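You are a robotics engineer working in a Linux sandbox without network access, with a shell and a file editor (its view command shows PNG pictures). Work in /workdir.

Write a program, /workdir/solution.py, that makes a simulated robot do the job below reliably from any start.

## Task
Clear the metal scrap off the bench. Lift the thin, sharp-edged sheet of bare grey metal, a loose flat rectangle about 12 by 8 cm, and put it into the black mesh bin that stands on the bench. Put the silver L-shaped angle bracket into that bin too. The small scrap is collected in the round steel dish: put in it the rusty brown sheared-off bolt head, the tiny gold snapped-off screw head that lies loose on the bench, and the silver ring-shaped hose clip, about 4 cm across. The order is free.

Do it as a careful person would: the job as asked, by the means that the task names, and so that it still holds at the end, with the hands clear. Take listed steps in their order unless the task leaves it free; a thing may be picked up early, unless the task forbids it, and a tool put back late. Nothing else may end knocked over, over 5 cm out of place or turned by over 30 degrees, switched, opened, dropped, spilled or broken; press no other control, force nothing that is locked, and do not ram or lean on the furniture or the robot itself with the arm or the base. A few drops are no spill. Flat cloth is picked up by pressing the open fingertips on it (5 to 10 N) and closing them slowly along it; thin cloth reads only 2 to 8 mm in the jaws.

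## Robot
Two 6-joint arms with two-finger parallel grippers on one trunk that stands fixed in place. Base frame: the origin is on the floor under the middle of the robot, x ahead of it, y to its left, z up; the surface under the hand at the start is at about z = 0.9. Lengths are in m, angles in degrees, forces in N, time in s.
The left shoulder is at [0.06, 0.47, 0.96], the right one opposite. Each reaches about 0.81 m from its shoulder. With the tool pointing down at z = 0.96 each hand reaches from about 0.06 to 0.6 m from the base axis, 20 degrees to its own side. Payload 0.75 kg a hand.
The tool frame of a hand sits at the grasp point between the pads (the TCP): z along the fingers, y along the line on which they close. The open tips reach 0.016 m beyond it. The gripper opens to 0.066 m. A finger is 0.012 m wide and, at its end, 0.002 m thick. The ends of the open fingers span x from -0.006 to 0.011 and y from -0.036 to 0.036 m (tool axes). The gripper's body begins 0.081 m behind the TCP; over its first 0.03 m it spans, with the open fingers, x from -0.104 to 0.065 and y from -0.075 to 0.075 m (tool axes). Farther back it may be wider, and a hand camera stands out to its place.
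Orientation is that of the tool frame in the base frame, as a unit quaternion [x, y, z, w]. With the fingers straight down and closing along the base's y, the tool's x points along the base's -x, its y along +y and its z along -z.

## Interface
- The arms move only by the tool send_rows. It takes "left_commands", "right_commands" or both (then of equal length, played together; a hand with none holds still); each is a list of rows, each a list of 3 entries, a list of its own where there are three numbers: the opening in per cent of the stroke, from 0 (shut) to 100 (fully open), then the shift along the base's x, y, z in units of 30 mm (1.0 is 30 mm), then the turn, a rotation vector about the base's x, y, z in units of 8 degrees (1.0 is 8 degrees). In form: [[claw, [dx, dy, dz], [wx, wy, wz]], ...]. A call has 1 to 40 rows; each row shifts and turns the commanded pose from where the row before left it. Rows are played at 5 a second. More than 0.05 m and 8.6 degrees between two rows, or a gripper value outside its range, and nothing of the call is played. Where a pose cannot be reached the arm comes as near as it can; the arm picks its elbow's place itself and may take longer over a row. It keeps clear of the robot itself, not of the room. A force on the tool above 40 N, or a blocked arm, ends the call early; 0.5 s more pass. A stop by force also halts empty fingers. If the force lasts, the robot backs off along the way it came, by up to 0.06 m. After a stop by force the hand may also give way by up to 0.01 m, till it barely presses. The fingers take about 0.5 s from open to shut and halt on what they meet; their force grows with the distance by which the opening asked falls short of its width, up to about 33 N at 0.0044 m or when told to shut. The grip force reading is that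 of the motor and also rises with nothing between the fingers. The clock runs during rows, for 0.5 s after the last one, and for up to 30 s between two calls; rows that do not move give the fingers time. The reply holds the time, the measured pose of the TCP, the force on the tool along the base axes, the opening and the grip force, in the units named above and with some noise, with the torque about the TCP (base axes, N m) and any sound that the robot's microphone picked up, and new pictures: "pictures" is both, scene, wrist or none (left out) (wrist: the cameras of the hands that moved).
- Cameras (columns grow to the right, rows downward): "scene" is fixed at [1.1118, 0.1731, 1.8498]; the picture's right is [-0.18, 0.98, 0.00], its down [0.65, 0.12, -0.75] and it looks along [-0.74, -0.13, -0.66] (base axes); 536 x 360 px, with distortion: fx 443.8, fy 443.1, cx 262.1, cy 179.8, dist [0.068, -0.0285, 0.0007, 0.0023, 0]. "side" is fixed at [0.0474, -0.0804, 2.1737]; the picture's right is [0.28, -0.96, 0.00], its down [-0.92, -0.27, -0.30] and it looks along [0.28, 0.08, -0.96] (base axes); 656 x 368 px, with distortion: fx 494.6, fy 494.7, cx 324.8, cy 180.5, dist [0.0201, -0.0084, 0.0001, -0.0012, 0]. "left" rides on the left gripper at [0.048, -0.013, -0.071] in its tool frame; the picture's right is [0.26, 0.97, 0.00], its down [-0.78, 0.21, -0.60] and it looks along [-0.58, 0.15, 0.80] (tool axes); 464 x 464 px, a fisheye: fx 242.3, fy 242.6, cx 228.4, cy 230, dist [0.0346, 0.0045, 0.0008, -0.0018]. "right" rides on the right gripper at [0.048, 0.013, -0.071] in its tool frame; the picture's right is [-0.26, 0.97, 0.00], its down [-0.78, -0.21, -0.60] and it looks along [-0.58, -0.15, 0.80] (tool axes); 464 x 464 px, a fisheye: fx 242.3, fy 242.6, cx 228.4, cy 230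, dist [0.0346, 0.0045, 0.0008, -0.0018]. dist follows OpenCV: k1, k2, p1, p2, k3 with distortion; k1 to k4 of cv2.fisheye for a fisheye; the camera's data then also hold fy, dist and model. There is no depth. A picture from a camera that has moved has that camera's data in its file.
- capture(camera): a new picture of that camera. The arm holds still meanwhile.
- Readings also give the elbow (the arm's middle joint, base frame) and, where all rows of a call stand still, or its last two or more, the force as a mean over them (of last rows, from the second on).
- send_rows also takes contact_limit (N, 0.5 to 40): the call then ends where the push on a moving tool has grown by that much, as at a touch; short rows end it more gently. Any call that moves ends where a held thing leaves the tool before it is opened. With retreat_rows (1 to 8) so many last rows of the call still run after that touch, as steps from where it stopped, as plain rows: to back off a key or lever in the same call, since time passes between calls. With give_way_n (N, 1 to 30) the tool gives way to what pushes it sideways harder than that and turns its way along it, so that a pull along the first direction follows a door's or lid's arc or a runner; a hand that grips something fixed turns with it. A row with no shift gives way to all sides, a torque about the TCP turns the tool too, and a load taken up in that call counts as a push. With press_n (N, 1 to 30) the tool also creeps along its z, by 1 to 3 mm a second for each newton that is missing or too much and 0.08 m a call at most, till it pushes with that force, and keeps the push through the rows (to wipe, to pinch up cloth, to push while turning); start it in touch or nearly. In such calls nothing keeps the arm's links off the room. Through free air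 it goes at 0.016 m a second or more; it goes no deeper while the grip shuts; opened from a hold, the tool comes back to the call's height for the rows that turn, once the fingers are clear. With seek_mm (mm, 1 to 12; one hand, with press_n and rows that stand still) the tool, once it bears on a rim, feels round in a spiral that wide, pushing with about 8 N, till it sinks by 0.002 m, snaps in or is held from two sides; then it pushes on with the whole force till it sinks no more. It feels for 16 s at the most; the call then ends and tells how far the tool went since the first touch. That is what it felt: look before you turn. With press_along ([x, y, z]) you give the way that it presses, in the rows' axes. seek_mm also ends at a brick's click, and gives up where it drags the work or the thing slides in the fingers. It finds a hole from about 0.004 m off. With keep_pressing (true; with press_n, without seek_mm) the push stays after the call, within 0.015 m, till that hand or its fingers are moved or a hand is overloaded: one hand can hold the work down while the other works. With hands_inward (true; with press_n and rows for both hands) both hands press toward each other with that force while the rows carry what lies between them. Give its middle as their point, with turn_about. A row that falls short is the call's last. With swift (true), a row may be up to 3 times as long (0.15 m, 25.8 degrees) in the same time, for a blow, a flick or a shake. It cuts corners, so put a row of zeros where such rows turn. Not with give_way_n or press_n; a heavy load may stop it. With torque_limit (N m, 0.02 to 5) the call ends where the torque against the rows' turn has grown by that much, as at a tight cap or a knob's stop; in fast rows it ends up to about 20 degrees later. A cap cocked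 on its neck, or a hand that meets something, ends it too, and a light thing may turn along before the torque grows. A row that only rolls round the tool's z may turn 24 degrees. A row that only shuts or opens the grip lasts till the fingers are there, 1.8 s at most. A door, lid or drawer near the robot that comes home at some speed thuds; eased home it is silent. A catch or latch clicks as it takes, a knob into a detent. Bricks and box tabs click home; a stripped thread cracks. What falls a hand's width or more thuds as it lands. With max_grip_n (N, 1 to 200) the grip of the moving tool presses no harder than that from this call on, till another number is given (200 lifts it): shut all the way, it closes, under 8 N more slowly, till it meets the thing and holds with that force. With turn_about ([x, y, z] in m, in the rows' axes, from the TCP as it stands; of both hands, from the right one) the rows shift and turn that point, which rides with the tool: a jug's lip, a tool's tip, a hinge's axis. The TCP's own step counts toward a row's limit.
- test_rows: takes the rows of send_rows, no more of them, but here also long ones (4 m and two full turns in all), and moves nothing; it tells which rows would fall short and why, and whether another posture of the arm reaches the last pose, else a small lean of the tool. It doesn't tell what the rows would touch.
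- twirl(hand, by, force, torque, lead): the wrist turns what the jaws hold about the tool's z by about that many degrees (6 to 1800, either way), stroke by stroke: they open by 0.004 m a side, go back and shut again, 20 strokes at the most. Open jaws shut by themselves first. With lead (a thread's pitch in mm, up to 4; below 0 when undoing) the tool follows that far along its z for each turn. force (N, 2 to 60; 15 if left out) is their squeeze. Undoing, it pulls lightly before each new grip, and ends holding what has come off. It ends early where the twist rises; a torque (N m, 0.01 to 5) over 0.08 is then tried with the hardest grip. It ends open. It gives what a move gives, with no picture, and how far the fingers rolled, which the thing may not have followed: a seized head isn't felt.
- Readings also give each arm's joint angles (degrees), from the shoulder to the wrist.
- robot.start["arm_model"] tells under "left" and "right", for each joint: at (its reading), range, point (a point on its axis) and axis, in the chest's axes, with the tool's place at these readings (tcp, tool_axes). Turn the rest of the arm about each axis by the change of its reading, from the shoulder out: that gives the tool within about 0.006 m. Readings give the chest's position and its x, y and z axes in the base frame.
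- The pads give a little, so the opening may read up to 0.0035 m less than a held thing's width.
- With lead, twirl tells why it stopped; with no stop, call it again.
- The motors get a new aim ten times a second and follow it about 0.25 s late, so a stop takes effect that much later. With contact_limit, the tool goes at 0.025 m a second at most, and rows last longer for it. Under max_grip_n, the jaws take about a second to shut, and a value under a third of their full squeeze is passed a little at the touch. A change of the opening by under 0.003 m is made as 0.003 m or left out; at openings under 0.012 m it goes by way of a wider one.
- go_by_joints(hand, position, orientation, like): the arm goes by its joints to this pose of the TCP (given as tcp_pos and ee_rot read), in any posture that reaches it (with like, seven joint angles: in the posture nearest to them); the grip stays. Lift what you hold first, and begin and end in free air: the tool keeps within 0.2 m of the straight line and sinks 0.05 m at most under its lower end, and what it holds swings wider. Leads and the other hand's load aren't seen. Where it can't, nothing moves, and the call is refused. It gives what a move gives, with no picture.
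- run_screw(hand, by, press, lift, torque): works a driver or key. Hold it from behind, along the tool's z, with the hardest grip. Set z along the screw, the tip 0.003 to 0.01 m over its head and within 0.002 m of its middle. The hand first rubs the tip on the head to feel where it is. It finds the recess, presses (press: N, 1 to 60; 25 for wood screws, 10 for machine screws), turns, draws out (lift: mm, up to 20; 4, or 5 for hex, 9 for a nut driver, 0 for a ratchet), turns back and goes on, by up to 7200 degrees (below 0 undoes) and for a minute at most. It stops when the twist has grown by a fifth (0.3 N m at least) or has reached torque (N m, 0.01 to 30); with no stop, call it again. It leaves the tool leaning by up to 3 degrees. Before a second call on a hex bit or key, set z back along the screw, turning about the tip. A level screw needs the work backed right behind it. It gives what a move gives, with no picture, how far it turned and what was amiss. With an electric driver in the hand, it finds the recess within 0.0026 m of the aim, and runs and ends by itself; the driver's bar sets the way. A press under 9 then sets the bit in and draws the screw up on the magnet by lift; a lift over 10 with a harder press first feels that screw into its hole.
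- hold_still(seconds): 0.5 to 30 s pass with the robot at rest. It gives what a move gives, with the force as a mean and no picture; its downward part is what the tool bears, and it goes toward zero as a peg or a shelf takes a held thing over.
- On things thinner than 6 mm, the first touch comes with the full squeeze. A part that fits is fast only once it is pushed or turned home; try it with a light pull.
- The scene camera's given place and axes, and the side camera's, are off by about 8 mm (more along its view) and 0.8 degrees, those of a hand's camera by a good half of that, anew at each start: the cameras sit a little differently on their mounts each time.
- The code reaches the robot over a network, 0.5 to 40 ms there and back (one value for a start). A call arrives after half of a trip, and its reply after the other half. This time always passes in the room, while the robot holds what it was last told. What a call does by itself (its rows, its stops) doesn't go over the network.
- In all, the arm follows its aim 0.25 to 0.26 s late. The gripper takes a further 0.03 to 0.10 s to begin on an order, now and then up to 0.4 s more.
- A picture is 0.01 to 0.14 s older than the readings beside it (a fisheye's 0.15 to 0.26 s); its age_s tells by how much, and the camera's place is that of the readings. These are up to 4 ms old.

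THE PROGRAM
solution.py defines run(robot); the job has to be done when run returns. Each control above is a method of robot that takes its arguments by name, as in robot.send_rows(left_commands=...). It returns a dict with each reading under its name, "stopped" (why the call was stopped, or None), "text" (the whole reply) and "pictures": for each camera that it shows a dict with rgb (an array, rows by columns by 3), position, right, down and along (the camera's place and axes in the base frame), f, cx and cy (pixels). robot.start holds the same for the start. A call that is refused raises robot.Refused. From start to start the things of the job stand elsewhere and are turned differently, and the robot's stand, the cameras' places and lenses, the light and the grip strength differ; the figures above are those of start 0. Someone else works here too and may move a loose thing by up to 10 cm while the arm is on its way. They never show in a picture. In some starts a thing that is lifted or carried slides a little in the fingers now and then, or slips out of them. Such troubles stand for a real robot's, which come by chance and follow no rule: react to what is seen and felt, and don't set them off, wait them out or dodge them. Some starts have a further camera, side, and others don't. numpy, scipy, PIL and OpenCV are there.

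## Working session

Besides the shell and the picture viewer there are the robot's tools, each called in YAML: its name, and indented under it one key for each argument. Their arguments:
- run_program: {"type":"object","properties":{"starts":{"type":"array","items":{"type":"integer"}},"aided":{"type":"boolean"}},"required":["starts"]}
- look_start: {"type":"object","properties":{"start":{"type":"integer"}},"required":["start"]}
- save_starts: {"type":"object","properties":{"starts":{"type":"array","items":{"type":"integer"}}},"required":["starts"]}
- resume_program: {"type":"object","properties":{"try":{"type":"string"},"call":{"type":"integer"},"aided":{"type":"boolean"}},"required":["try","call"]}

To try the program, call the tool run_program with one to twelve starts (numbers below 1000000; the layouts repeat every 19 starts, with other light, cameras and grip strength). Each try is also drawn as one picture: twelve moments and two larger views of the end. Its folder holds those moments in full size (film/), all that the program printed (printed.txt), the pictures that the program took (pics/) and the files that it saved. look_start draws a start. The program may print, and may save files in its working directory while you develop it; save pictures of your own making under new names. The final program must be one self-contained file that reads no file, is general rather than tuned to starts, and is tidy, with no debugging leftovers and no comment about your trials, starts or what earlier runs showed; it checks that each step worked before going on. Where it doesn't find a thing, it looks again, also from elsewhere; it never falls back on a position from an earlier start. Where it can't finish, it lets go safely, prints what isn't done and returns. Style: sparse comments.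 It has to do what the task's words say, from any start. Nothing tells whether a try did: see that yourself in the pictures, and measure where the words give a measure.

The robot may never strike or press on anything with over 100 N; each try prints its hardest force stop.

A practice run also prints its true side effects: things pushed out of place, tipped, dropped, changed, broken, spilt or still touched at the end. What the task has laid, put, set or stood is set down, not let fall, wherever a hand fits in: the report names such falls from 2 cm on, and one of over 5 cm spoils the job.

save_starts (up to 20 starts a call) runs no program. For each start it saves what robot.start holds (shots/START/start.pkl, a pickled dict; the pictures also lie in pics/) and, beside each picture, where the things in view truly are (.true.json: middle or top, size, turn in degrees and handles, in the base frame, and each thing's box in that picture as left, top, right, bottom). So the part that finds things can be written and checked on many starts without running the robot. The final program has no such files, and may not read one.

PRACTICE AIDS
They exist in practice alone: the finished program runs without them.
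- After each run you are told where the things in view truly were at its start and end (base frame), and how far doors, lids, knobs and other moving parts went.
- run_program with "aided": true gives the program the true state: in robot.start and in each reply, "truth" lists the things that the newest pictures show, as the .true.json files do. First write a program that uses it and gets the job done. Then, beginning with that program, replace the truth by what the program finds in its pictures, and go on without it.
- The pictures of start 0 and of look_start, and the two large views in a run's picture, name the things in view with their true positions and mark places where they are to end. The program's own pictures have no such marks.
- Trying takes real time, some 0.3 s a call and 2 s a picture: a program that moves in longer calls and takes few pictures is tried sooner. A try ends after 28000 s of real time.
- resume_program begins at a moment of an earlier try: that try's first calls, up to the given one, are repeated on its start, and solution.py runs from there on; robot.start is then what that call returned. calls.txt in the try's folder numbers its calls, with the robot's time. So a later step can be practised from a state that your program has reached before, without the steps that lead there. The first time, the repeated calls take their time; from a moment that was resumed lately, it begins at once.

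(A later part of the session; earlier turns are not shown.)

```bash
cd /workdir && grep -v " feel \|check bin\| drag \| miss " runs/017_start131/log.txt | awk '$1+0>=100 && $1+0<=760' | sed 's/{.*screw.: \(\[[^]]*\], [0-9.]*\).*/\1/' | cut -c1-130 | uniq -f1 | head -120
```

```text
102 in dish clip [ 0.013, -0.   ], 0.54
102 hover bolt left 1.8 [0.495 0.428 0.917] 10.0 105.0 0
105 steady bolt [0.5072, 0.4418], 0.74, 0, None
107 steady bolt [0.5073, 0.4421], 0.73, 0, None
112 aim bolt [0.5032 0.4428 0.9607] [0.5086, 0.4436], 0.67, 0
115 aim bolt [0.511  0.4452 0.9417] [0.5093, 0.4444], 0.69, 0
127 aim bolt [0.5098 0.4459 0.9179] [0.5106, 0.445 ], 0.64, 0
128 gentle 0.0123 [-4.7  1.2  6.7]
129 grip bolt 0.0118 [-5.2  0.4  7.5]
134 dish [0.51  0.355 0.994] [0.534, 0.333], 0.86
153 in dish bolt [-0.029,  0.021], 0.82
153 hover screw left 4.5 [0.36  0.136 0.917] 30.0 -158.0 0
157 steady screw None
165 PRINT Setback: the screw is not where it was seen.
168 search left [0.31 0.2  1.07] [0.365, 0.138], 0.8
171 search left [ 0.31 -0.    1.07] [0.365, 0.138], 0.8
175 search right [ 0.46 -0.3   1.07] [0.365, 0.138], 0.8
179 search left [0.39 0.4  1.07] [0.365, 0.138], 0.8
183 search right [ 0.46 -0.5   1.07] [0.365, 0.138], 0.8
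183 hover screw left 4.8 [0.361 0.136 0.917] 30.0 -158.0 0
187 steady screw None
195 PRINT Setback: the screw is not where it was seen.
198 search left [0.31 0.2  1.07] [0.365, 0.138], 0.78
201 search left [ 0.31 -0.    1.07] [0.365, 0.138], 0.78
205 search right [ 0.46 -0.3   1.07] [0.365, 0.138], 0.78
209 search left [0.46 0.4  1.07] [0.365, 0.138], 0.78
213 search right [ 0.46 -0.5   1.07] [0.365, 0.138], 0.78
216 search right [ 0.39 -0.1   1.07] [0.365, 0.138], 0.78
220 search left [0.39 0.3  1.07] [0.365, 0.138], 0.78
223 search left [0.46 0.6  1.07] [0.365, 0.138], 0.78
227 search right [ 0.46 -0.3   1.07] [0.365, 0.138], 0.78
230 search right [ 0.31 -0.    1.07] [0.365, 0.138], 0.78
233 search right [ 0.39 -0.6   1.07] [0.365, 0.138], 0.78
237 search left [0.46 0.4  1.07] [0.365, 0.138], 0.78
240 search left [0.39 0.5  1.07] [0.365, 0.138], 0.78
244 search right [ 0.46 -0.5   1.07] [0.365, 0.138], 0.78
244 hover screw left 4.8 [0.361 0.136 0.917] 30.0 -158.0 0
248 steady screw None
256 PRINT Setback: the screw is not where it was seen.
259 search left [0.31 0.2  1.07] [0.364, 0.138], 0.67
262 search left [ 0.31 -0.    1.07] [0.364, 0.138], 0.67
266 search right [ 0.46 -0.3   1.07] [0.364, 0.138], 0.67
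270 search left [0.46 0.4  1.07] [0.364, 0.138], 0.67
274 search right [ 0.46 -0.5   1.07] [0.364, 0.138], 0.67
277 search right [ 0.39 -0.1   1.07] [0.364, 0.138], 0.67
281 search left [0.39 0.3  1.07] [0.364, 0.138], 0.67
284 search left [0.46 0.6  1.07] [0.364, 0.138], 0.67
288 search right [ 0.39 -0.2   1.07] [0.364, 0.138], 0.67
291 search right [ 0.46 -0.6   1.07] [0.364, 0.138], 0.67
295 search left [0.31 0.2  1.07] [0.362, 0.132], 0.94
299 search right [ 0.54 -0.2   1.07] [0.362, 0.132], 0.94
303 search left [0.39 0.5  1.07] [0.362, 0.132], 0.94
306 search left [0.54 0.4  1.07] [0.362, 0.132], 0.94
306 hover screw left 4.7 [0.359 0.131 0.917] 30.0 -158.0 0
309 steady screw None
317 PRINT Setback: the screw is not where it was seen.
317 hover bracket right 1.0 [ 0.496 -0.334  0.932] 0.0 -45.0 0
321 steady bracket [ 0.5248, -0.3216], 0.92, 44, 'flat'
323 steady bracket [ 0.5248, -0.3216], 0.93, 44, 'flat'
328 aim bracket [ 0.5066 -0.338   0.9783] [ 0.5247, -0.3234], 0.86, 44
333 gentle 0.0022 [-2.  -0.1  2.9]
334 grip bracket 0.0018 [-11.   -3.7   1.1]
336 hand over bracket [ 0.354 -0.06   0.93 ] 5.2
357 hover bracket left 5.3 [ 0.351 -0.056  0.933] 20.0 158.0 0
361 steady bracket [ 0.3577, -0.0302], 0.86, 82, 'flat'
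368 aim bracket [ 0.3492 -0.0519  0.95  ] [ 0.3599, -0.0302], 0.82, 84
373 gentle 0.002 [ 3.3 -9.6  2.2]
374 grip bracket 0.002 [ 2.4 -8.   1.7]
380 bin [0.505 0.143 1.268] [0.505 0.143 1.232] 50.0 [0.562 0.101]
383 release [ 0.001 -0.     0.001] [0.042 0.289 0.3  ]
384 SOUND heard thud
389 pinch at left -0.08
393 steady sheet [ 0.4151, -0.1656], 0.99, 83, None
395 steady sheet [ 0.4149, -0.1655], 0.99, 83, None
395 sheet right [ 0.4149 -0.1655] 0.2865 1.0 0.2931
398 steady sheet [ 0.427 , -0.1623], 1.0, 84, None
400 steady sheet [ 0.4267, -0.1621], 1.0, 84, None
417 eased [-1.5  0.9] [ 5.5  9.2 12.4]
423 steady sheet [ 0.3467, -0.0735], 1.0, 85, None
425 steady sheet [ 0.3463, -0.0735], 1.0, 85, None
425 sheet right [ 0.3463 -0.0735] 0.2902 1.0 0.2932
428 steady sheet [ 0.349 , -0.0737], 1.0, 86, None
447 eased [-0.8  0.3] [ -7.8 -13.1   4.1]
453 steady sheet [ 0.3046, -0.0698], 1.0, 86, None
455 sheet right [ 0.3046 -0.0698] 0.2903 0.65 0.2931
522 PRINT Setback: the lower finger did not find the bench's edge.
526 pinch at left -0.08
529 steady sheet [ 0.3314, -0.0705], 0.85, 86, None
531 steady sheet [ 0.3317, -0.0709], 0.85, 86, None
531 sheet left [ 0.3317 -0.0709] 0.2955 0.69 0.2931
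535 steady sheet [ 0.3298, -0.0745], 1.0, 81, None
537 steady sheet [ 0.3298, -0.0745], 1.0, 80, None
556 eased [-0.6  0.7] [ -7.3 -12.7   5.2]
562 steady sheet [ 0.3039, -0.0725], 1.0, 81, None
564 steady sheet [ 0.3039, -0.0726], 1.0, 81, None
564 sheet right [ 0.3039 -0.0726] 0.2904 0.65 0.2931
620 gentle 0.0 [ 0.4 19.   2.6]
621 grip sheet 0.0 [-0.6 17.3  2.1]
621 PRINT Setback: the jaws missed the sheet.
626 pinch at left -0.08
629 steady sheet [ 0.3092, -0.0738], 0.95, 87, None
631 steady sheet [ 0.3086, -0.0735], 0.99, 87, None
631 sheet left [ 0.3086 -0.0735] 0.296 0.65 0.2931
699 PRINT Setback: the lower finger did not find the bench's edge.
703 pinch at left -0.08
706 steady sheet [ 0.3348, -0.0747], 0.82, 87, None
708 steady sheet [ 0.3349, -0.0746], 0.81, 87, None
708 sheet left [ 0.3349 -0.0746] 0.2958 0.77 0.2931
712 steady sheet [ 0.3323, -0.0756], 1.0, 81, None
714 steady sheet [ 0.3323, -0.0753], 1.0, 81, None
732 eased [-1.8  1.3] [-10.6 -13.6   7.6]
738 steady sheet [ 0.3048, -0.0748], 1.0, 80, None
740 steady sheet [ 0.3051, -0.0748], 1.0, 80, None
740 sheet right [ 0.3051 -0.0748] 0.2899 0.64 0.2931
```

```bash
cd /workdir && awk '$1+0>=456 && $1+0<=522' runs/017_start131/log.txt | cut -c1-70 | awk 'NR%2==1' | head -40; python dev/rv.py 4 0.8 0 017_start131:157,168,456-522,615-622
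```

```text
464 feel 54.2 [  2.5 228.9   0.5] [0.  0.6 0.4]
466 feel 32.2 [  4.5 250.9   1.1] [0.  2.  0.3]
468 feel 18.6 [  2.5 264.5   1.6] [0.  0.3 2.7]
470 feel 12.7 [  2.6 270.4   1. ] [ 0.  -0.7  4.3]
472 feel 6.7 [  2.6 276.4   1.4] [ 0.  -1.5  4. ]
474 feel 1.0 [  2.9 282.1   1.5] [ 0.  -0.   0.8]
476 feel -5.1 [  2.8 288.2   1.5] [ 0.   0.5 -1.3]
478 feel -11.0 [  2.9 294.1   0.7] [ 0.   0.9 -1.2]
485 feel 46.5 [  2.3 236.6   0.9] [ 0.   0.1 -0.1]
487 feel 26.1 [  3.8 257.    0.4] [0.  0.9 0. ]
489 feel 17.5 [  3.3 265.6   0.9] [ 0.  -0.1 -0.2]
491 feel 10.7 [  2.5 272.4   0.4] [ 0.  -0.2 -0.7]
493 feel 5.7 [  3.5 277.4   2.2] [ 0.  -0.1 -0.3]
495 feel 0.1 [  3.9 283.    2.3] [ 0.   0.1 -1.9]
497 feel -5.7 [  4.1 288.8   1.4] [ 0.   0.4 -2.8]
499 feel -11.2 [  4.6 294.3   0.9] [ 0.   0.6 -2.8]
506 feel 45.9 [  1.8 237.2   1.7] [0.  0.3 2.6]
508 feel 25.4 [  2.4 257.7   0.6] [0.  0.5 1.7]
510 feel 17.8 [  2.5 265.3   0.6] [0.  0.1 0.5]
512 feel 12.0 [  2.7 271.1   1.3] [ 0.  -0.4 -0.1]
514 feel 6.3 [  3.  276.8   1.8] [ 0.   0.1 -1.3]
516 feel 0.7 [  3.4 282.4   1. ] [ 0.   0.1 -1.8]
518 feel -6.2 [  2.5 289.3   1.4] [ 0.   0.2 -2.5]
520 feel -12.9 [  1.8 296.    1.5] [ 0.   0.4 -3.1]
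```

View /workdir/pics/a.png

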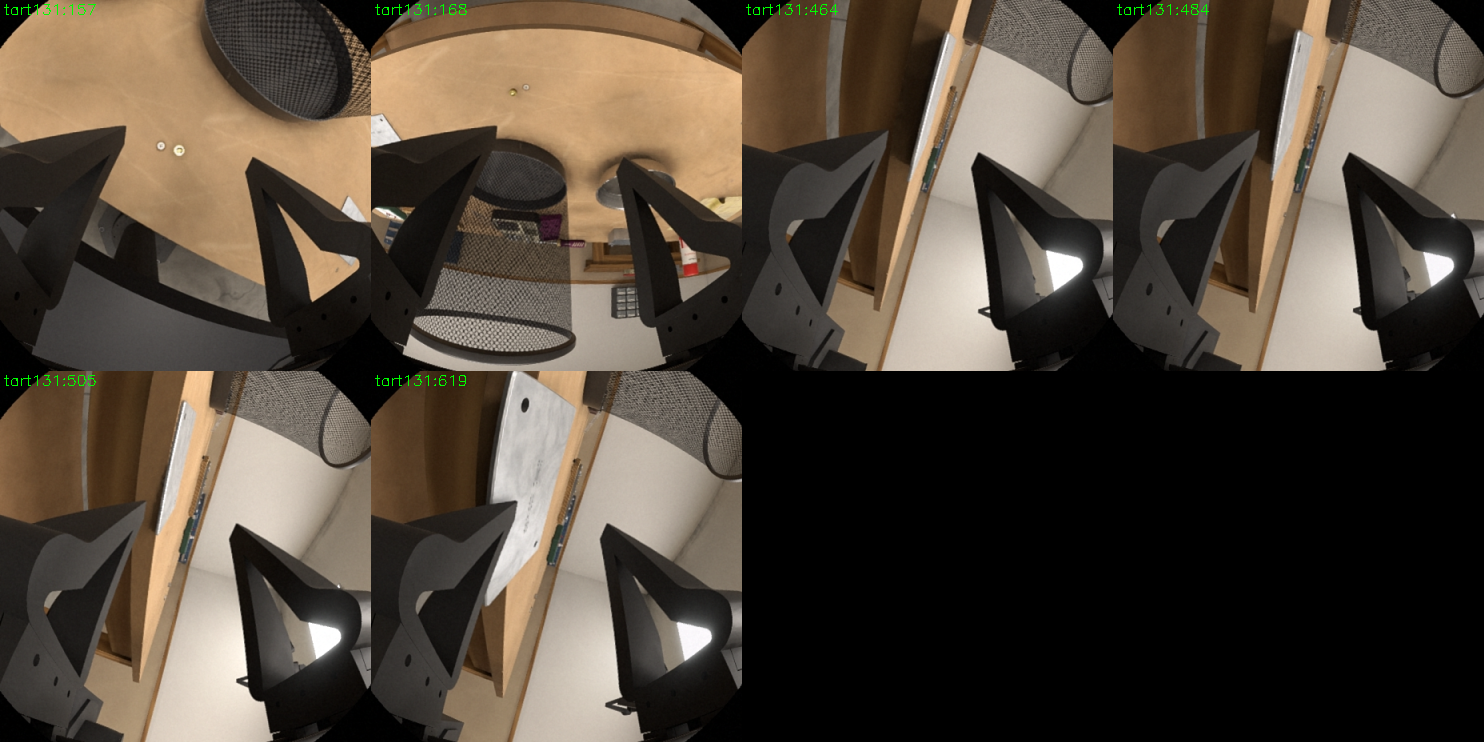

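```bash
cd /workdir && for s in 114 115 117 122 123 124 127; do echo "== $s"; grep -v " feel \|check bin\| drag \| miss \|search\|^[a-z]" runs/017_start$s/log.txt | grep -B5 -A2 "Setback" | cut -c1-120 | uniq -f1; grep "in dish screw" runs/017_start$s/log.txt; done; grep -B4 "no longer" runs/017_start131/log.txt | cut -c1-120
```

```text
== 114
10 hover clip left 1.4 [0.282 0.03  0.916] 0.0 30.0 0
14 steady clip [0.275 , 0.0293], 0.67, 45, None
16 steady clip [0.2749, 0.029 ], 0.66, 45, None
21 aim clip [0.2763 0.0307 0.9614] None
23 aim clip [0.2761 0.0307 0.9609] None
23 PRINT Setback: the clip is no longer under the hand.
26 hover clip left 4.0 [0.274 0.028 0.916] 0.0 -150.0 0
29 steady clip [ 0.3348, -0.0309], 0.81, 340, None
205 in dish screw [-0.025, -0.025], 1.0
== 115
177 steady bracket None
185 PRINT Setback: the bracket is not where it was seen.
191 hover bracket right 6.1 [ 0.515 -0.332  0.933] 20.0 -83.0 1
194 steady bracket [ 0.5179, -0.356 ], 0.82, -87, 'flat'
173 in dish screw [-0.023, -0.025], 1.0
== 117
245 steady sheet None
247 steady sheet [ 0.3678, -0.1331], 0.82, -89, None
249 steady sheet None
253 PRINT Setback: the sheet is not where it was seen.
256 pinch at left -0.08
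259 steady sheet None
267 PRINT Setback: the sheet is not where it was seen.
293 pinch at left -0.08
297 steady sheet [ 0.3664, -0.1335], 0.86, -90, None
175 in dish screw [-0.026, -0.016], 1.0
== 122
11 hover clip left 2.0 [0.296 0.017 0.917] 10.0 -90.0 0
14 steady clip [0.2987, 0.0141], 0.77, 265, None
16 steady clip [0.2988, 0.0141], 0.77, 265, None
21 aim clip [0.299  0.0143 0.9631] None
23 aim clip [0.2989 0.0143 0.9628] None
23 PRINT Setback: the clip is no longer under the hand.
26 hover clip left 4.9 [0.298 0.013 0.917] 10.0 -120.0 0
29 steady clip [0.3093, 0.0815], 0.86, 260, None
199 in dish screw [-0.023, -0.021], 1.0
== 123
35 aim clip [0.3368 0.0814 0.9189] [0.3341, 0.0828], 0.71, 320
38 aim clip [0.3367 0.0816 0.9189] [0.3337, 0.0828], 0.71, 320
41 aim clip [0.3362 0.082  0.9189] [0.3337, 0.0829], 0.69, 320
42 gentle 0.038 [ 5.2 -9.9  6.8]
43 TEXT time_s: 61.9
43 PRINT Setback: the left arm did not get there stopped in row 3 left hand: the held thing left the tool; the commanded
47 hover clip left 3.2 [0.334 0.082 0.916] 0.0 -75.0 0
50 steady clip [0.3463, 0.0563], 0.79, 350, None
--
167 steady screw None
169 steady screw [ 0.2875, -0.1852], 0.5, 0, None
171 steady screw None
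173 steady screw [ 0.2882, -0.1861], 0.49, 0, None
175 steady screw None
175 PRINT Setback: the screw is not where it was seen.
180 hover screw left 7.6 [ 0.28  -0.174  0.917] 40.0 128.0 0
185 steady screw [ 0.2879, -0.1852], 0.52, 0, None
312 in dish screw [-0.027, -0.021], 0.95
== 124
176 in dish screw [-0.026, -0.02 ], 1.0
== 127
141 steady screw None
147 steady screw [ 0.4139, -0.1169], 0.48, 0, None
149 steady screw None
149 PRINT Setback: the screw is not where it was seen.
156 hover screw left 12.7 [ 0.411 -0.111  0.917] 40.0 142.0 0
160 steady screw None
--
172 aim screw [ 0.4086 -0.1095  0.9318] [ 0.4152, -0.1136], 0.51, 0
186 aim screw [ 0.4101 -0.1103  0.9142] [ 0.4169, -0.1123], 0.69, 0
187 gentle 0.0085 [-1.8  4.7  0.2]
188 grip screw 0.0085 [-1.2  3.3  0.2]
189 TEXT time_s: 265.1
189 PRINT Setback: the left arm did not get there stopped in row 7 left hand: the held thing left the tool; the commande
197 hover screw right 13.4 [ 0.426 -0.111  0.917] 40.0 165.0 0
200 steady screw [ 0.4251, -0.116 ], 0.71, 0, None
298 in dish screw [-0.025, -0.023], 0.99
25 steady clip [0.3272, 0.2229], 0.79, 330, None
26 check bin [0.565, 0.103], 0.84 {'bin': [0.56625115, 0.10288821], 'dish': [0.539, 0.334]} [0.567 0.101]
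30 aim clip [0.3273 0.2237 0.9649] None
32 aim clip [0.327  0.2238 0.9649] None
32 PRINT Setback: the clip is no longer under the hand.
```

```bash
cd /workdir && ls && wc -l src/* && cat mk.sh && cat src/a_geom.py src/b_see.py
```

```text
dev
mk.sh
pics
runs
shots
solution.py
src
start0
tab.py
   75 src/a_geom.py
  171 src/b_see.py
  308 src/b_things.py
  277 src/c_arm.py
  208 src/d_scout.py
  528 src/e_job.py
 1567 total
#!/bin/sh
cd /workdir && cat src/a_geom.py src/b_see.py src/b_things.py src/c_arm.py src/d_scout.py src/e_job.py dev/log.py > solution.py && python -c "import ast;ast.parse(open('solution.py').read())" && wc -l solution.py
"""Clears the metal scrap off the bench: sheet and bracket into the bin, small parts into the dish."""
import itertools
import math

import cv2
import numpy as np
from scipy import ndimage, optimize
from scipy.spatial.transform import Rotation

BENCH = 0.9
TIP = 0.016
STAND_TOP, STAND_FRONT = 0.833, 0.185
BIN_FOOT, BIN_RIM, BIN_HEIGHT, BIN_BAND = 0.109, 0.127, 0.287, 0.028
DISH_RIM, DISH_HEIGHT, DISH_FLOOR = 0.072, 0.042, 0.014
SHEET = np.array([0.12, 0.08])
LEG, LEG_WIDTH = 0.05, 0.035
CLIP_RADIUS, CLIP_HEIGHT = 0.0205, 0.012
STROKE = 0.066
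HAND_EYE = np.array([0.048, 0.0, -0.071])
UP = np.array([0.0, 0.0, 1.0])


class Setback(Exception):
    """A step did not work out; the thing has to be looked for and tried again."""


def norm(v):
    return np.linalg.norm(v, axis=-1)


def wrap(deg, period=360.0):
    return (deg + period / 2) % period - period / 2


def toward(deg):
    a = np.radians(deg)
    return np.stack([np.cos(a), np.sin(a)], -1)


def bearing(v):
    return np.degrees(np.arctan2(v[..., 1], v[..., 0]))


def at(xy, z):
    xy = np.asarray(xy, float)[..., :2]
    return np.concatenate([xy, np.broadcast_to(z, xy.shape[:-1])[..., None]], -1)


def turn(axis, deg):
    """Rotation matrices about the x (0), y (1) or z (2) axis."""
    a = np.radians(deg)
    i, j = (axis + 1) % 3, (axis + 2) % 3
    m = np.zeros(np.shape(a) + (3, 3))
    m[..., axis, axis] = 1
    m[..., i, i] = m[..., j, j] = np.cos(a)
    m[..., j, i], m[..., i, j] = np.sin(a), -np.sin(a)
    return m


def turn_between(old, new):
    return np.degrees(Rotation.from_matrix(new @ old.T).as_rotvec())


def tool_frame(heading, lean=0.0, roll=0.0):
    """Fingers down, then leaning to point along the heading, then rolled about their own axis."""
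    return turn(2, heading) @ turn(1, 180.0 - lean) @ turn(2, roll)


def grid(*axes):
    return np.stack(np.meshgrid(*axes, indexing="ij"), -1).reshape(-1, len(axes))


def circle(count):
    return toward(np.arange(count) * 360.0 / count)


# ---------------------------------------------------------------- pictures

WOOD_TINT = np.array([0.19, 0.28])
OUT_OF_VIEW = -1000.0
FINGER = np.array([[x * s, y, z] for s in (-1, 1) for x, y, z in (
    (0.008, 0, 0.017), (0.008, 0.004, 0.017), (0.026, 0, -0.04), (0.022, 0.026, -0.03),
    (0.02, 0, -0.075), (0.02, 0.04, -0.075))])
FINGER_CORNER = np.array([[0.0075, -STROKE / 2, TIP], [0.0075, STROKE / 2, TIP]])


class Camera:
    def __init__(self, picture):
        self.pos = np.array(picture["position"], float)
        u, _, vt = np.linalg.svd(np.array([picture["right"], picture["down"], picture["along"]], float).T)
        self.axes = u @ vt
        self.focus = np.array([picture["f"], picture.get("fy", picture["f"])], float)
        self.middle = np.array([picture["cx"], picture["cy"]], float)
        self.dist = np.r_[picture.get("dist", []), np.zeros(5)][:5]
        self.fisheye = picture.get("model") == "fisheye"

    def project(self, pts):
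        x, y, z = np.moveaxis((pts - self.pos) @ self.axes, -1, 0)
        k = self.dist
        if self.fisheye:
            r = np.hypot(x, y) + 1e-9
            t = np.arctan2(r, z)
            t2 = t * t
            s = t * (1 + t2 * (k[0] + t2 * (k[1] + t2 * (k[2] + t2 * k[3])))) / r
            plane, seen = np.stack([x * s, y * s], -1), t < 1.5
        else:
            x, y = x / np.maximum(z, 1e-3), y / np.maximum(z, 1e-3)
            r2 = np.minimum(x * x + y * y, 2.0)
            s = 1 + r2 * (k[0] + r2 * (k[1] + r2 * k[4]))
            plane = np.stack([x * s + 2 * k[2] * x * y + k[3] * (r2 + 2 * x * x),
                              y * s + 2 * k[3] * x * y + k[2] * (r2 + 2 * y * y)], -1)
            seen = r2 < 1.5
        return np.where(seen[..., None], plane * self.focus + self.middle, OUT_OF_VIEW)


class View(Camera):
    """A picture as maps of how it differs from the bench's wood: light, grey, gold, metal and black."""

    def __init__(self, picture, room, hand=None, mount=np.zeros(3), balls=()):
        super().__init__(picture)
        self.room, self.hand = room, hand
        rgb = np.asarray(picture["rgb"], np.float32)[..., :3]
        hidden = np.zeros(rgb.shape[:2], np.uint8)
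        if hand is not None:
            self.pos = self.pos + hand[1] @ mount
            self.hide_fingers(hidden, *hand)
        for centre, radius in balls:
            u, v = self.project(centre)
            cv2.circle(hidden, (int(u), int(v)), int(self.focus[0] * radius / norm(centre - self.pos)) + 2, 1, -1)
        self.clear = (hidden == 0).astype(np.float32)
        soft = np.log(cv2.GaussianBlur(rgb, (0, 0), 0.8) + 4.0)
        self.light = np.log(cv2.GaussianBlur(rgb, (0, 0), 0.5).mean(-1) + 4.0)
        red, yellow = soft[..., 0] - soft[..., 1], soft[..., 1] - soft[..., 2]
        top = at(grid(np.arange(room.edge + 0.04, 0.7, 0.01), np.arange(-0.7, 0.7, 0.01)), BENCH)
        samples = np.stack([self.sample(m, top) for m in (red, yellow, self.light)], -1)
        wood = samples[(np.abs(samples[:, :2] - WOOD_TINT) < 0.13).all(-1)]
        wood = np.median(wood, 0) if len(wood) > 40 else np.r_[WOOD_TINT, 4.9]
        self.light = self.light - np.float32(wood[2])
        red, yellow = red - np.float32(wood[0]), yellow - np.float32(wood[1])
        a, b = (WOOD_TINT / (WOOD_TINT @ WOOD_TINT)).tolist()
        self.tint = -(red * a + yellow * b)
        self.grey = ramp(self.tint, 0.25, 0.75)
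        self.gold = yellow - red
        self.metal = self.grey * ramp(self.light, -0.55, -0.2)
        self.black = 0.6 * np.clip(self.tint, 0, 1) - self.light

    def hide_fingers(self, hidden, pos, rot, width):
        rows, cols = np.indices(hidden.shape)
        hidden[np.hypot(cols - self.middle[0], rows - self.middle[1]) > 1.08 * self.focus[0]] = 1
        hidden[rows > self.middle[1] + 0.62 * self.focus[1]] = 1
        t = np.linspace(0, 1, 6)[:, None, None, None]
        hull = (FINGER[:, None] * t + FINGER[None] * (1 - t)).reshape(-1, 3) + [0, width / 2, 0]
        for side in (-1, 1):
            uv = self.project(pos + (hull * [1, side, 1]) @ rot.T)
            outline = cv2.convexHull(uv[uv[:, 0] > OUT_OF_VIEW].astype(np.int32))
            cv2.fillConvexPoly(hidden, outline, 1)
            cv2.polylines(hidden, [outline], True, 1, 5)

    def sample(self, layer, pts):
        """The layer's values where the points show; NaN where they are hidden or out of the picture."""
        return self.lookup(layer, self.project(pts))

    def lookup(self, layer, uv):
        count = uv[..., 0].size
        flat = np.resize(uv.reshape(-1, 2), (-(-count // 1024) * 1024, 2)).reshape(-1, 1024, 2).astype(np.float32)
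        values, clear = (cv2.remap(m, flat, None, cv2.INTER_LINEAR) for m in (layer, self.clear))
        return np.where(clear > 0.99, values, np.nan).ravel()[:count].reshape(uv.shape[:-1])

    def brought_down(self, fit):
        """Where the line of sight to x, y and a height above the bench meets the bench."""
        height = self.pos[2] - BENCH
        return self.pos[:2] + (fit[:2] - self.pos[:2]) * height / (height - fit[2])

    def pixel_size(self, pts):
        """Rough length on the bench that one pixel covers there."""
        reach = norm(pts - self.pos)
        return reach / self.focus[0] * np.sqrt(reach / np.maximum(self.pos[2] - pts[..., 2], 0.01))


def ramp(values, low, high):
    return np.clip((values - low) / (high - low), 0, 1)


def behind_bin(room, eye, pts):
    """Whether the line of sight to the points passes through the bin."""
    if room.bin is None:
        return np.zeros(pts.shape[:-1], bool)
    ray = pts - eye
    first = np.clip((eye[2] - BENCH - BIN_HEIGHT) / np.maximum(-ray[..., 2], 1e-6), 0, 1)
    t = np.clip(ray[..., :2] @ (room.bin - eye[:2]) / (norm(ray[..., :2]) ** 2 + 1e-9), first, 1)
    nearest = eye + t[..., None] * ray
    return norm(nearest[..., :2] - room.bin) < BIN_FOOT + (BIN_RIM - BIN_FOOT) * (nearest[..., 2] - BENCH) / BIN_HEIGHT


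def mean_seen(values, least=0.5):
    """Mean over the last axis, discounted where less than the given share of it was seen."""
    seen = np.isfinite(values).sum(-1)
    return np.nansum(values, -1) / np.maximum(seen, least * values.shape[-1])


def climb(score, start, steps, rounds=4):
    """Pattern search; score takes rows of parameters."""
    best, steps = np.array(start, float), np.array(steps, float)
    moves = grid(*[(0, -1, 1) if s else (0,) for s in steps])
    for _ in range(rounds):
        for _ in range(8):
            values = score(best + moves * steps)
            pick = int(np.argmax(values))
            best = best + moves[pick] * steps
            if pick == 0:
                break
        steps /= 2
    return best, float(values[pick])


def peaks(places, values, apart, count):
    order, chosen = np.argsort(-values), []
    while len(order) and len(chosen) < count:
        chosen.append(order[0])
        order = order[norm(places[order, :2] - places[order[0], :2]) > apart]
    return chosen


def area(near, span, step):
    ticks = np.arange(-span, span + step / 2, step)
    return np.asarray(near)[:2] + grid(ticks, ticks)


def camera_mount(picture, pos, rot, brightest):
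    """How far the hand's camera sits from its given place, from where the open fingertips show."""
    cam = Camera(picture)
    corners = pos + FINGER_CORNER @ rot.T
    seen = []
    for corner in corners:
        here, middle, back = cam.project(np.array([corner, corners.mean(0), corner - 0.012 * rot[:, 0]]))
        outward = (middle - here) / norm(middle - here) + (here - back) / norm(here - back)
        patch = cv2.resize(cv2.getRectSubPix(brightest, (71, 71), tuple(here.tolist())), None, fx=3, fy=3)
        low, high = np.percentile(patch, [2, 75])
        if high < 2 * low + 10:
            return None
        labels, count = ndimage.label(patch < low + 0.4 * (high - low))
        finger = np.argwhere(labels == 1 + np.argmax(np.bincount(labels.ravel())[1:]))[:, ::-1]
        seen.append(here + (finger[np.argsort(finger @ outward)[-5:]].mean(0) - 106) / 3)
    fit = optimize.least_squares(lambda d: (cam.project(corners - rot @ d) - seen).ravel(), np.zeros(3), x_scale=0.001)
    return fit.x if np.abs(fit.fun).max() < 4 and norm(fit.x) < 0.025 else None
```

```bash
cd /workdir && cat src/b_things.py
```

```text
# ---------------------------------------------------------------- finding things

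def box_faces(low, high):
    """Corners of a box's faces, in the order -x, +x, -y, +y, -z, +z."""
    square = [(0, 0), (0, 1), (1, 1), (1, 0)]
    picks = [[np.roll([side, a, b], axis) for a, b in square] for axis in range(3) for side in (0, 1)]
    return np.where(picks, high, low)


BRACKET_FACES = np.array([box_faces([0, -LEG_WIDTH / 2, 0], [x, LEG_WIDTH / 2, z])
                          for x, z in ((LEG, 0.003), (0.003, LEG))])
BRACKET_LIES = {"flat": np.eye(3), "on edge": turn(0, 90), "tent": turn(1, 135)}


class Sighting:
    """A thing's place as one picture shows it; quality runs up to about 1, doubt is in metres."""

    def __init__(self, view, xy, quality, yaw=0.0, lie=None):
        self.xy, self.quality, self.yaw, self.lie = np.array(xy[:2], float), quality, yaw, lie
        self.doubt = 0.02 if view.hand is None else 0.003 + 0.06 * norm(at(xy, BENCH) - view.hand[0])


def find_edge(view, near_y, span, x_range=(0.17, 0.42)):
    """The bench's near edge as its x at near_y, its slope and a quality."""
    ys = np.linspace(-span, span, 60)
    wood = (1 - view.grey) * ramp(view.light, -0.6, -0.25)

    def score(p, gap):
        line = np.stack([p[:, :1] + p[:, 1:] * ys, np.broadcast_to(near_y + ys, (len(p), len(ys)))], -1)
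        inner, outer = (view.project(at(line + [s * gap, 0], BENCH)) for s in (1, -1))
        step = ramp(view.lookup(view.light, inner) - view.lookup(view.light, outer), 0, 0.35)
        step = np.maximum(step, view.lookup(view.grey - view.metal, outer))
        return mean_seen(view.lookup(wood, inner) * step, 0.4)

    gap = max(0.003, 1.5 * view.pixel_size(np.array([view.room.edge, near_y, BENCH])))
    tried = grid(np.arange(*x_range, gap * 0.7), np.arange(-0.2, 0.21, 0.7 * gap / span))
    best, quality = climb(lambda p: score(p, gap), tried[np.argmax(score(tried, gap))], [gap / 2, gap / span / 2], 2)
    best, _ = climb(lambda p: score(p, gap / 4), best, [gap / 3, gap / span / 3], 3)
    return best[0], best[1], quality


def find_bin(view, near, span):
    ring = circle(48)

    def foot(p, gap):
        centre = p[:, None, :2]
        far = ((centre + BIN_FOOT * ring - view.pos[:2]) * ring).sum(-1) > 0
        z = BENCH + BIN_BAND * far + p[:, 2:]
        inner, outer = (view.sample(view.black, at(centre + (BIN_FOOT + s * gap) * ring, z)) for s in (-1, 1))
        return mean_seen(ramp(inner - outer, 0.05, 0.55), 0.5)

    def rim(p):
        pts = p[:, None] + at(BIN_RIM * ring, BENCH + BIN_HEIGHT)
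        across = np.cross(at(ring[:, ::-1] * [-1, 1], 0.0), pts - view.pos)
        across *= 0.01 / norm(across)[..., None]
        inner, on, outer = (view.sample(view.black, pts + s * across) for s in (-1, 0, 1))
        return mean_seen(ramp(on - np.maximum(inner, outer), 0, 0.5), 0.35)

    def score(p, gap):
        return (foot(p, gap) + rim(p)) / 2 if view.hand is None else foot(p, gap)

    tried = at(area(near, span, 0.006), 0.0)
    tried = tried[tried[:, 0] > view.room.edge + BIN_FOOT - 0.02]
    tried = tried[mean_seen(view.sample(view.black, at(tried[:, None, :2] + 0.07 * circle(8), BENCH)) - 0.5, 0.1) >= 0]
    if not len(tried):
        return None
    fits = [climb(lambda p: score(p, 0.006), tried[i], [0.004, 0.004, 0.004], 3)
            for i in peaks(tried, score(tried, 0.01), 0.03, 4)]
    best, quality = max(fits, key=lambda f: f[1] - 2 * abs(f[0][2]))
    if quality < 0.55 or abs(best[2]) > 0.05:
        return None
    return Sighting(view, view.brought_down(best), quality)


def find_dish(view, near, span):
    ring = circle(40)

    def score(p, gap):
        z = np.broadcast_to(BENCH + DISH_HEIGHT + p[:, 2:], (len(p), len(ring)))
        core, inner, outer = (view.sample(view.grey, at(p[:, None, :2] + r * ring, z))
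                              for r in (0.04, DISH_RIM - gap, DISH_RIM + gap + 0.002))
        return mean_seen(inner - outer, 0.5) * mean_seen(core, 0.2)

    tried = at(area(near, span, 0.007), 0.0)
    tried = tried[tried[:, 0] > view.room.edge + 0.04]
    if view.room.bin is not None:
        tried = tried[norm(tried[:, :2] - view.room.bin) > BIN_FOOT + 0.05]
    tried = tried[mean_seen(view.sample(view.metal, at(tried[:, None, :2] + 0.04 * circle(12), BENCH + 0.03)), 0.2) > 0.25]
    if not len(tried):
        return None
    gap = max(0.003, 1.5 * view.pixel_size(at(near, BENCH)))
    fits = [climb(lambda p: score(p, min(gap, 0.006)), tried[i], [0.004, 0.004, 0.004 * (view.hand is not None)], 3)
            for i in peaks(tried, score(tried, 0.009), 0.03, 3)]
    best, quality = max(fits, key=lambda f: f[1])
    return Sighting(view, best, quality) if quality > 0.6 and abs(best[2]) < 0.03 else None


def sheet_outline(p, inset):
    """Points round the sheet for rows of x, y, height above the bench and yaw."""
    a, b = SHEET / 2 - inset
    long, short = np.linspace(-0.85, 0.85, 12), np.linspace(-0.8, 0.8, 8)
    flat = np.vstack([np.c_[a * long, np.full(12, s * b)] for s in (-1, 1)]
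                     + [np.c_[np.full(8, s * a), b * short] for s in (-1, 1)])
    return p[:, None, :3] + at(flat, BENCH + 0.002) @ np.swapaxes(turn(2, p[:, 3]), -1, -2)


def find_sheet(view, near, span):
    def score(p, gap):
        inner, outer = (view.sample(view.metal, sheet_outline(p, s * gap)) for s in (1, -1))
        return mean_seen(inner - outer, 0.65)

    places = area(near, span, 0.008)
    places = places[mean_seen(view.sample(view.metal, at(places[:, None] + 0.028 * circle(8), BENCH))) > 0.8]
    places = places[places[:, 0] > view.room.edge - 0.03]
    if not len(places):
        return []
    tried = np.array([[x, y, 0, yaw] for x, y in places for yaw in range(0, 180, 10)], float)
    fits = []
    for i in peaks(tried, score(tried, 0.008), 0.03, 3):
        gap = max(0.0015, 1.2 * view.pixel_size(at(tried[i], BENCH)))
        steps = np.array([0.003, 0.003, 0.003 * (view.hand is not None), 3])
        rough, _ = climb(lambda p: score(p, 2 * gap) + score(p, gap), tried[i], steps, 2)
        fine, _ = climb(lambda p: score(p, gap) + score(p, gap / 2), rough, steps / 2, 3)
        fits.append((fine, score(fine[None], 2 * gap)[0]))
    best, quality = max(fits, key=lambda f: f[1])
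    if quality < 0.72 or abs(best[2]) > 0.04:
        return []
    return [Sighting(view, view.brought_down(best), quality, wrap(best[3], 180))]


class TopView:
    """Part of a picture redrawn as if seen from straight above."""

    def __init__(self, view, near, span, z, step=0.001):
        places = area(near, span, step)
        side = int(round(math.sqrt(len(places))))
        self.view, self.step, self.places = view, step, places.reshape(side, side, 2)
        pts = at(self.places, z)
        self.uv = view.project(pts)
        self.uv[behind_bin(view.room, view.pos, pts) | (view.pixel_size(pts) > 0.0024)] = OUT_OF_VIEW

    def layer(self, values):
        return self.view.lookup(values, self.uv)

    def slope(self, values):
        """The layer's gradient as complex numbers."""
        along_x, along_y = np.gradient(self.layer(values))
        return along_x + 1j * along_y

    def ring_mean(self, field, inner, outer, order=0):
        """Mean over a ring round each cell; of order 1 and 2, how far the field lies along the radius."""
        ticks = np.arange(-int(outer / self.step) - 1, int(outer / self.step) + 2) * self.step
        arm = ticks[:, None] + 1j * ticks
        ring = (np.abs(arm) >= inner) & (np.abs(arm) <= outer)
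        kernel = ring * np.exp(1j * order * np.angle(arm)) / ring.sum()
        known = np.nan_to_num(field)
        real, imag, seen = (cv2.filter2D(m.astype(np.float32), -1, k.astype(np.float32), borderType=cv2.BORDER_CONSTANT)
                            for m, k in ((known.real, kernel.real), (known.imag, kernel.imag),
                                         (np.isfinite(field), np.abs(kernel))))
        return (real + imag) / np.maximum(seen, 0.75)

    def strongest(self, response, least, apart=0.015):
        strong = response > least
        places, values = self.places[strong], response[strong]
        for i in peaks(places, values, apart, 10):
            weights = np.maximum(values - 0.85 * values[i], 0) * (norm(places - places[i]) < 0.005)
            yield weights @ places / weights.sum(), float(values[i])


def around(view, layer, xy, z, radii, count=24):
    """The layer's values on circles round a place, one row for each radius."""
    return view.sample(layer, at(xy + np.array(radii)[:, None, None] * circle(count), z))


def share(condition, values):
    return condition.sum() / max(np.isfinite(values).sum(), 1)


def middling(values):
    values = values[np.isfinite(values)]
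    return float(np.median(values)) if len(values) else np.nan


def find_screw(view, near, span, floor=BENCH):
    z, found = floor + 0.003, []
    top = TopView(view, near, span, z)
    yellow = top.layer(np.where(view.tint < 0.6, view.gold, np.minimum(view.gold, 0)))
    spot = top.ring_mean(yellow, 0, 0.004) - top.ring_mean(np.maximum(yellow, 0), 0.01, 0.016)
    for xy, _ in top.strongest(spot, 0.05):
        close = norm(top.places - xy) < 0.009
        base = middling(around(view, view.gold, xy, z, (0.012, 0.016)))
        base = max(base, 0) if floor == BENCH else base
        peak = np.nanpercentile(yellow[close], 92) - base
        blob = close & (yellow > base + peak / 2)
        beyond = around(view, view.gold, xy, z, (0.012, 0.016, 0.022))
        size = blob.sum() * top.step ** 2
        shine = middling(around(view, view.light, xy, z, (0.002, 0.0035)))
        peak += 0.25 * np.clip(shine, -0.6, 0.4)
        if peak > 0.14 and 3e-5 < size < 1.9e-4 and share(beyond > base + peak / 2, beyond) < 0.06:
            found.append(Sighting(view, top.places[blob].mean(0), min(1.0, peak / 0.3)))
            found[-1].info = [peak, size * 1e4, shine]
    return found


def find_bolt(view, near, span, floor=BENCH):
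    z, found = floor + 0.004, []
    top = TopView(view, near, span, z)
    contrast = view.light if floor == BENCH else view.tint
    slope = top.slope(contrast)
    outline = top.ring_mean(slope / np.hypot(np.abs(slope), 0.03), 0.006, 0.0095, 1)
    for xy, roundness in top.strongest(outline, 0.62):
        inner, light, tint, gold = (middling(around(view, m, xy, z, (0.001, 0.003, 0.0045)))
                                    for m in (contrast, view.light, view.tint, view.gold))
        outer = around(view, contrast, xy, z, (0.0115, 0.014))
        metal = around(view, view.metal, xy, z, (0.007, 0.011))
        depth = middling(outer) - inner
        rusty = 0.18 < depth and light > -1.5 and -0.25 < tint < 0.4 and gold < -0.02
        apart = share(outer > inner + 0.5 * depth, outer)
        on_wood = share(metal > 0.6, metal) < 0.15 and middling(around(view, view.grey, xy, z, (0.012,))) < 0.5
        if rusty and apart > 0.8 and (floor > BENCH or on_wood):
            found.append(Sighting(view, xy, roundness * apart))
            found[-1].info = [roundness, depth, tint, gold, apart, share(metal > 0.6, metal), middling(outer), np.nanstd(np.r_[outer.ravel(), middling(outer)]) / depth]
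    return found


def find_clip(view, near, span, floor=BENCH):
    z, found = floor + 0.009, []
    top = TopView(view, near, span, z)
    slopes = top.slope(view.light), 0.4 * top.slope(view.tint)
    edges = sum(s * s for s in slopes) / (sum(np.abs(s) ** 2 for s in slopes) + 0.025 ** 2)
    outline = top.ring_mean(edges, CLIP_RADIUS - 0.002, CLIP_RADIUS + 0.002, 2)
    for xy, roundness in top.strongest(outline, 0.48):
        hole = around(view, view.grey, xy, z, (0.004, 0.009, 0.013))
        beside = np.nan_to_num(around(view, view.metal, xy, z, (0.023, 0.025, 0.027), 72)).mean(0)
        beyond = np.nan_to_num(around(view, view.metal, xy, z, (0.036,), 72)).mean(0)
        housing = ndimage.gaussian_filter1d(beside - beyond, 3, mode="wrap")
        if floor > BENCH or (share(hole < 0.5, hole) > 0.85 and housing.max() > 0.2):
            found.append(Sighting(view, xy, roundness, 5.0 * np.argmax(housing)))
            found[-1].info = [roundness, share(hole < 0.5, hole), housing.max(), beside.mean()]
    return found


def bracket_points(pts, lie, xy, yaw):
    """Places points of the bracket, given from its fold with the legs along x and z, as it lies on the bench."""
    rot = turn(2, yaw) @ BRACKET_LIES[lie]
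    outline = np.array([[x, y, z] for x, z in ((0, 0), (LEG, 0), (0, LEG)) for y in (-LEG_WIDTH / 2, LEG_WIDTH / 2)])
    lying = outline @ BRACKET_LIES[lie].T
    middle = np.r_[(lying.min(0) + lying.max(0))[:2] / 2, lying[:, 2].min()]
    return pts @ rot.T + at(xy, BENCH) - turn(2, yaw) @ middle


def draw_bracket(eye, lie, xy, yaw, step, half):
    """Top-view stencils of the bracket: faces that must look grey, faces that may mirror the wood, and edges."""
    faces = bracket_points(BRACKET_FACES, lie, xy, yaw)
    middles = faces.mean(2)
    normals = middles - middles.mean(1, keepdims=True)
    flat = eye[:2] + (faces[..., :2] - eye[:2]) * (eye[2] - BENCH) / (eye[2] - faces[..., 2:])
    outlines = np.round(((flat - xy) / step + half)[..., ::-1] * 16).astype(np.int32)
    facing = ((eye - middles) * normals).sum(-1) / norm(normals)
    kinds, edges = np.zeros((2, 2 * half + 1, 2 * half + 1), np.uint8)
    for leg in np.argsort([-facing[0, 5], -facing[1, 1]]):
        for face in np.flatnonzero(facing[leg] > 0):
            grey = normals[leg, face, 2] > 0.8 * norm(normals[leg, face]) or (lie, leg, face) == ("flat", 1, 1)
            cv2.fillConvexPoly(kinds, outlines[leg, face], 1 if grey else 2, shift=4)
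            cv2.fillConvexPoly(edges, outlines[leg, face], 0, shift=4)
            cv2.polylines(edges, [outlines[leg, face]], True, 1, shift=4)
    return [m.astype(np.float32) for m in (kinds == 1, kinds == 2, edges)]


def fit_bracket(view, near):
    step, half, slack = 0.002, 38, 15
    top = TopView(view, near, (half + slack) * step, BENCH, step)
    slope = np.hypot(np.abs(top.slope(view.light)), 0.5 * np.abs(top.slope(view.tint)))
    grey, edge = top.layer(view.grey), slope / np.hypot(slope, 0.06)
    maps = [np.nan_to_num(m).astype(np.float32) for m in (2 * grey - 1, 0.6 * grey - 0.05, 3 * (edge - 0.6), -grey)]

    def match(lie, xy, yaw):
        stencils = draw_bracket(view.pos, lie, xy, yaw, step, half)
        body = stencils[0] + stencils[1]
        stencils.append(cv2.dilate(body, np.ones((9, 9))) - cv2.dilate(body, np.ones((3, 3))))
        scores = sum(cv2.matchTemplate(m, s, cv2.TM_CCORR) for m, s in zip(maps, stencils))
        i, j = np.unravel_index(np.argmax(scores), scores.shape)
        return scores[i, j], lie, top.places[i + half, j + half], yaw, (i, j), stencils

    def best_of(poses, count):
        return sorted((match(*pose) for pose in poses), key=lambda fit: -fit[0])[:count]

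    fits = best_of([(lie, near, yaw) for lie in BRACKET_LIES for yaw in range(0, 360, 12)], 8)
    for spread, count in ((6, 3), (3, 1), (1.5, 1)):
        fits = best_of([(lie, xy, yaw + k * spread) for _, lie, xy, yaw, *_ in fits for k in (-1, 0, 1)], count)
    score, lie, xy, yaw, (i, j), stencils = fits[0]
    window = np.s_[i:i + 2 * half + 1, j:j + 2 * half + 1]
    on_faces, on_edges, wood_round = (mean_seen(m[window][stencils[k] > 0], 0.8) if stencils[k].any() else 0.0
                                      for m, k in ((grey, 0), (edge, 2), (1 - grey, 3)))
    bracket = Sighting(view, xy, math.sqrt(on_faces) * on_edges * wood_round ** 2, wrap(yaw), lie)
    bracket.info = [score, on_faces, on_edges, wood_round, list(BRACKET_LIES).index(lie)]
    return bracket


def find_bracket(view, near, span):
    top = TopView(view, near, span + 0.05, BENCH + 0.005, 0.002)
    metal = top.layer(view.metal)
    lump = top.ring_mean(metal, 0, 0.018) * top.ring_mean(1 - top.layer(view.grey), 0.025, 0.06) ** 2
    lump[np.abs(top.places - near[:2]).max(-1) > span] = 0
    lump[top.places[..., 0] < view.room.edge] = 0
    fits = [fit_bracket(view, xy) for xy, _ in itertools.islice(top.strongest(lump, 0.08, 0.05), 3)]
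    return [fit for fit in fits if fit.quality > 0.42]
```

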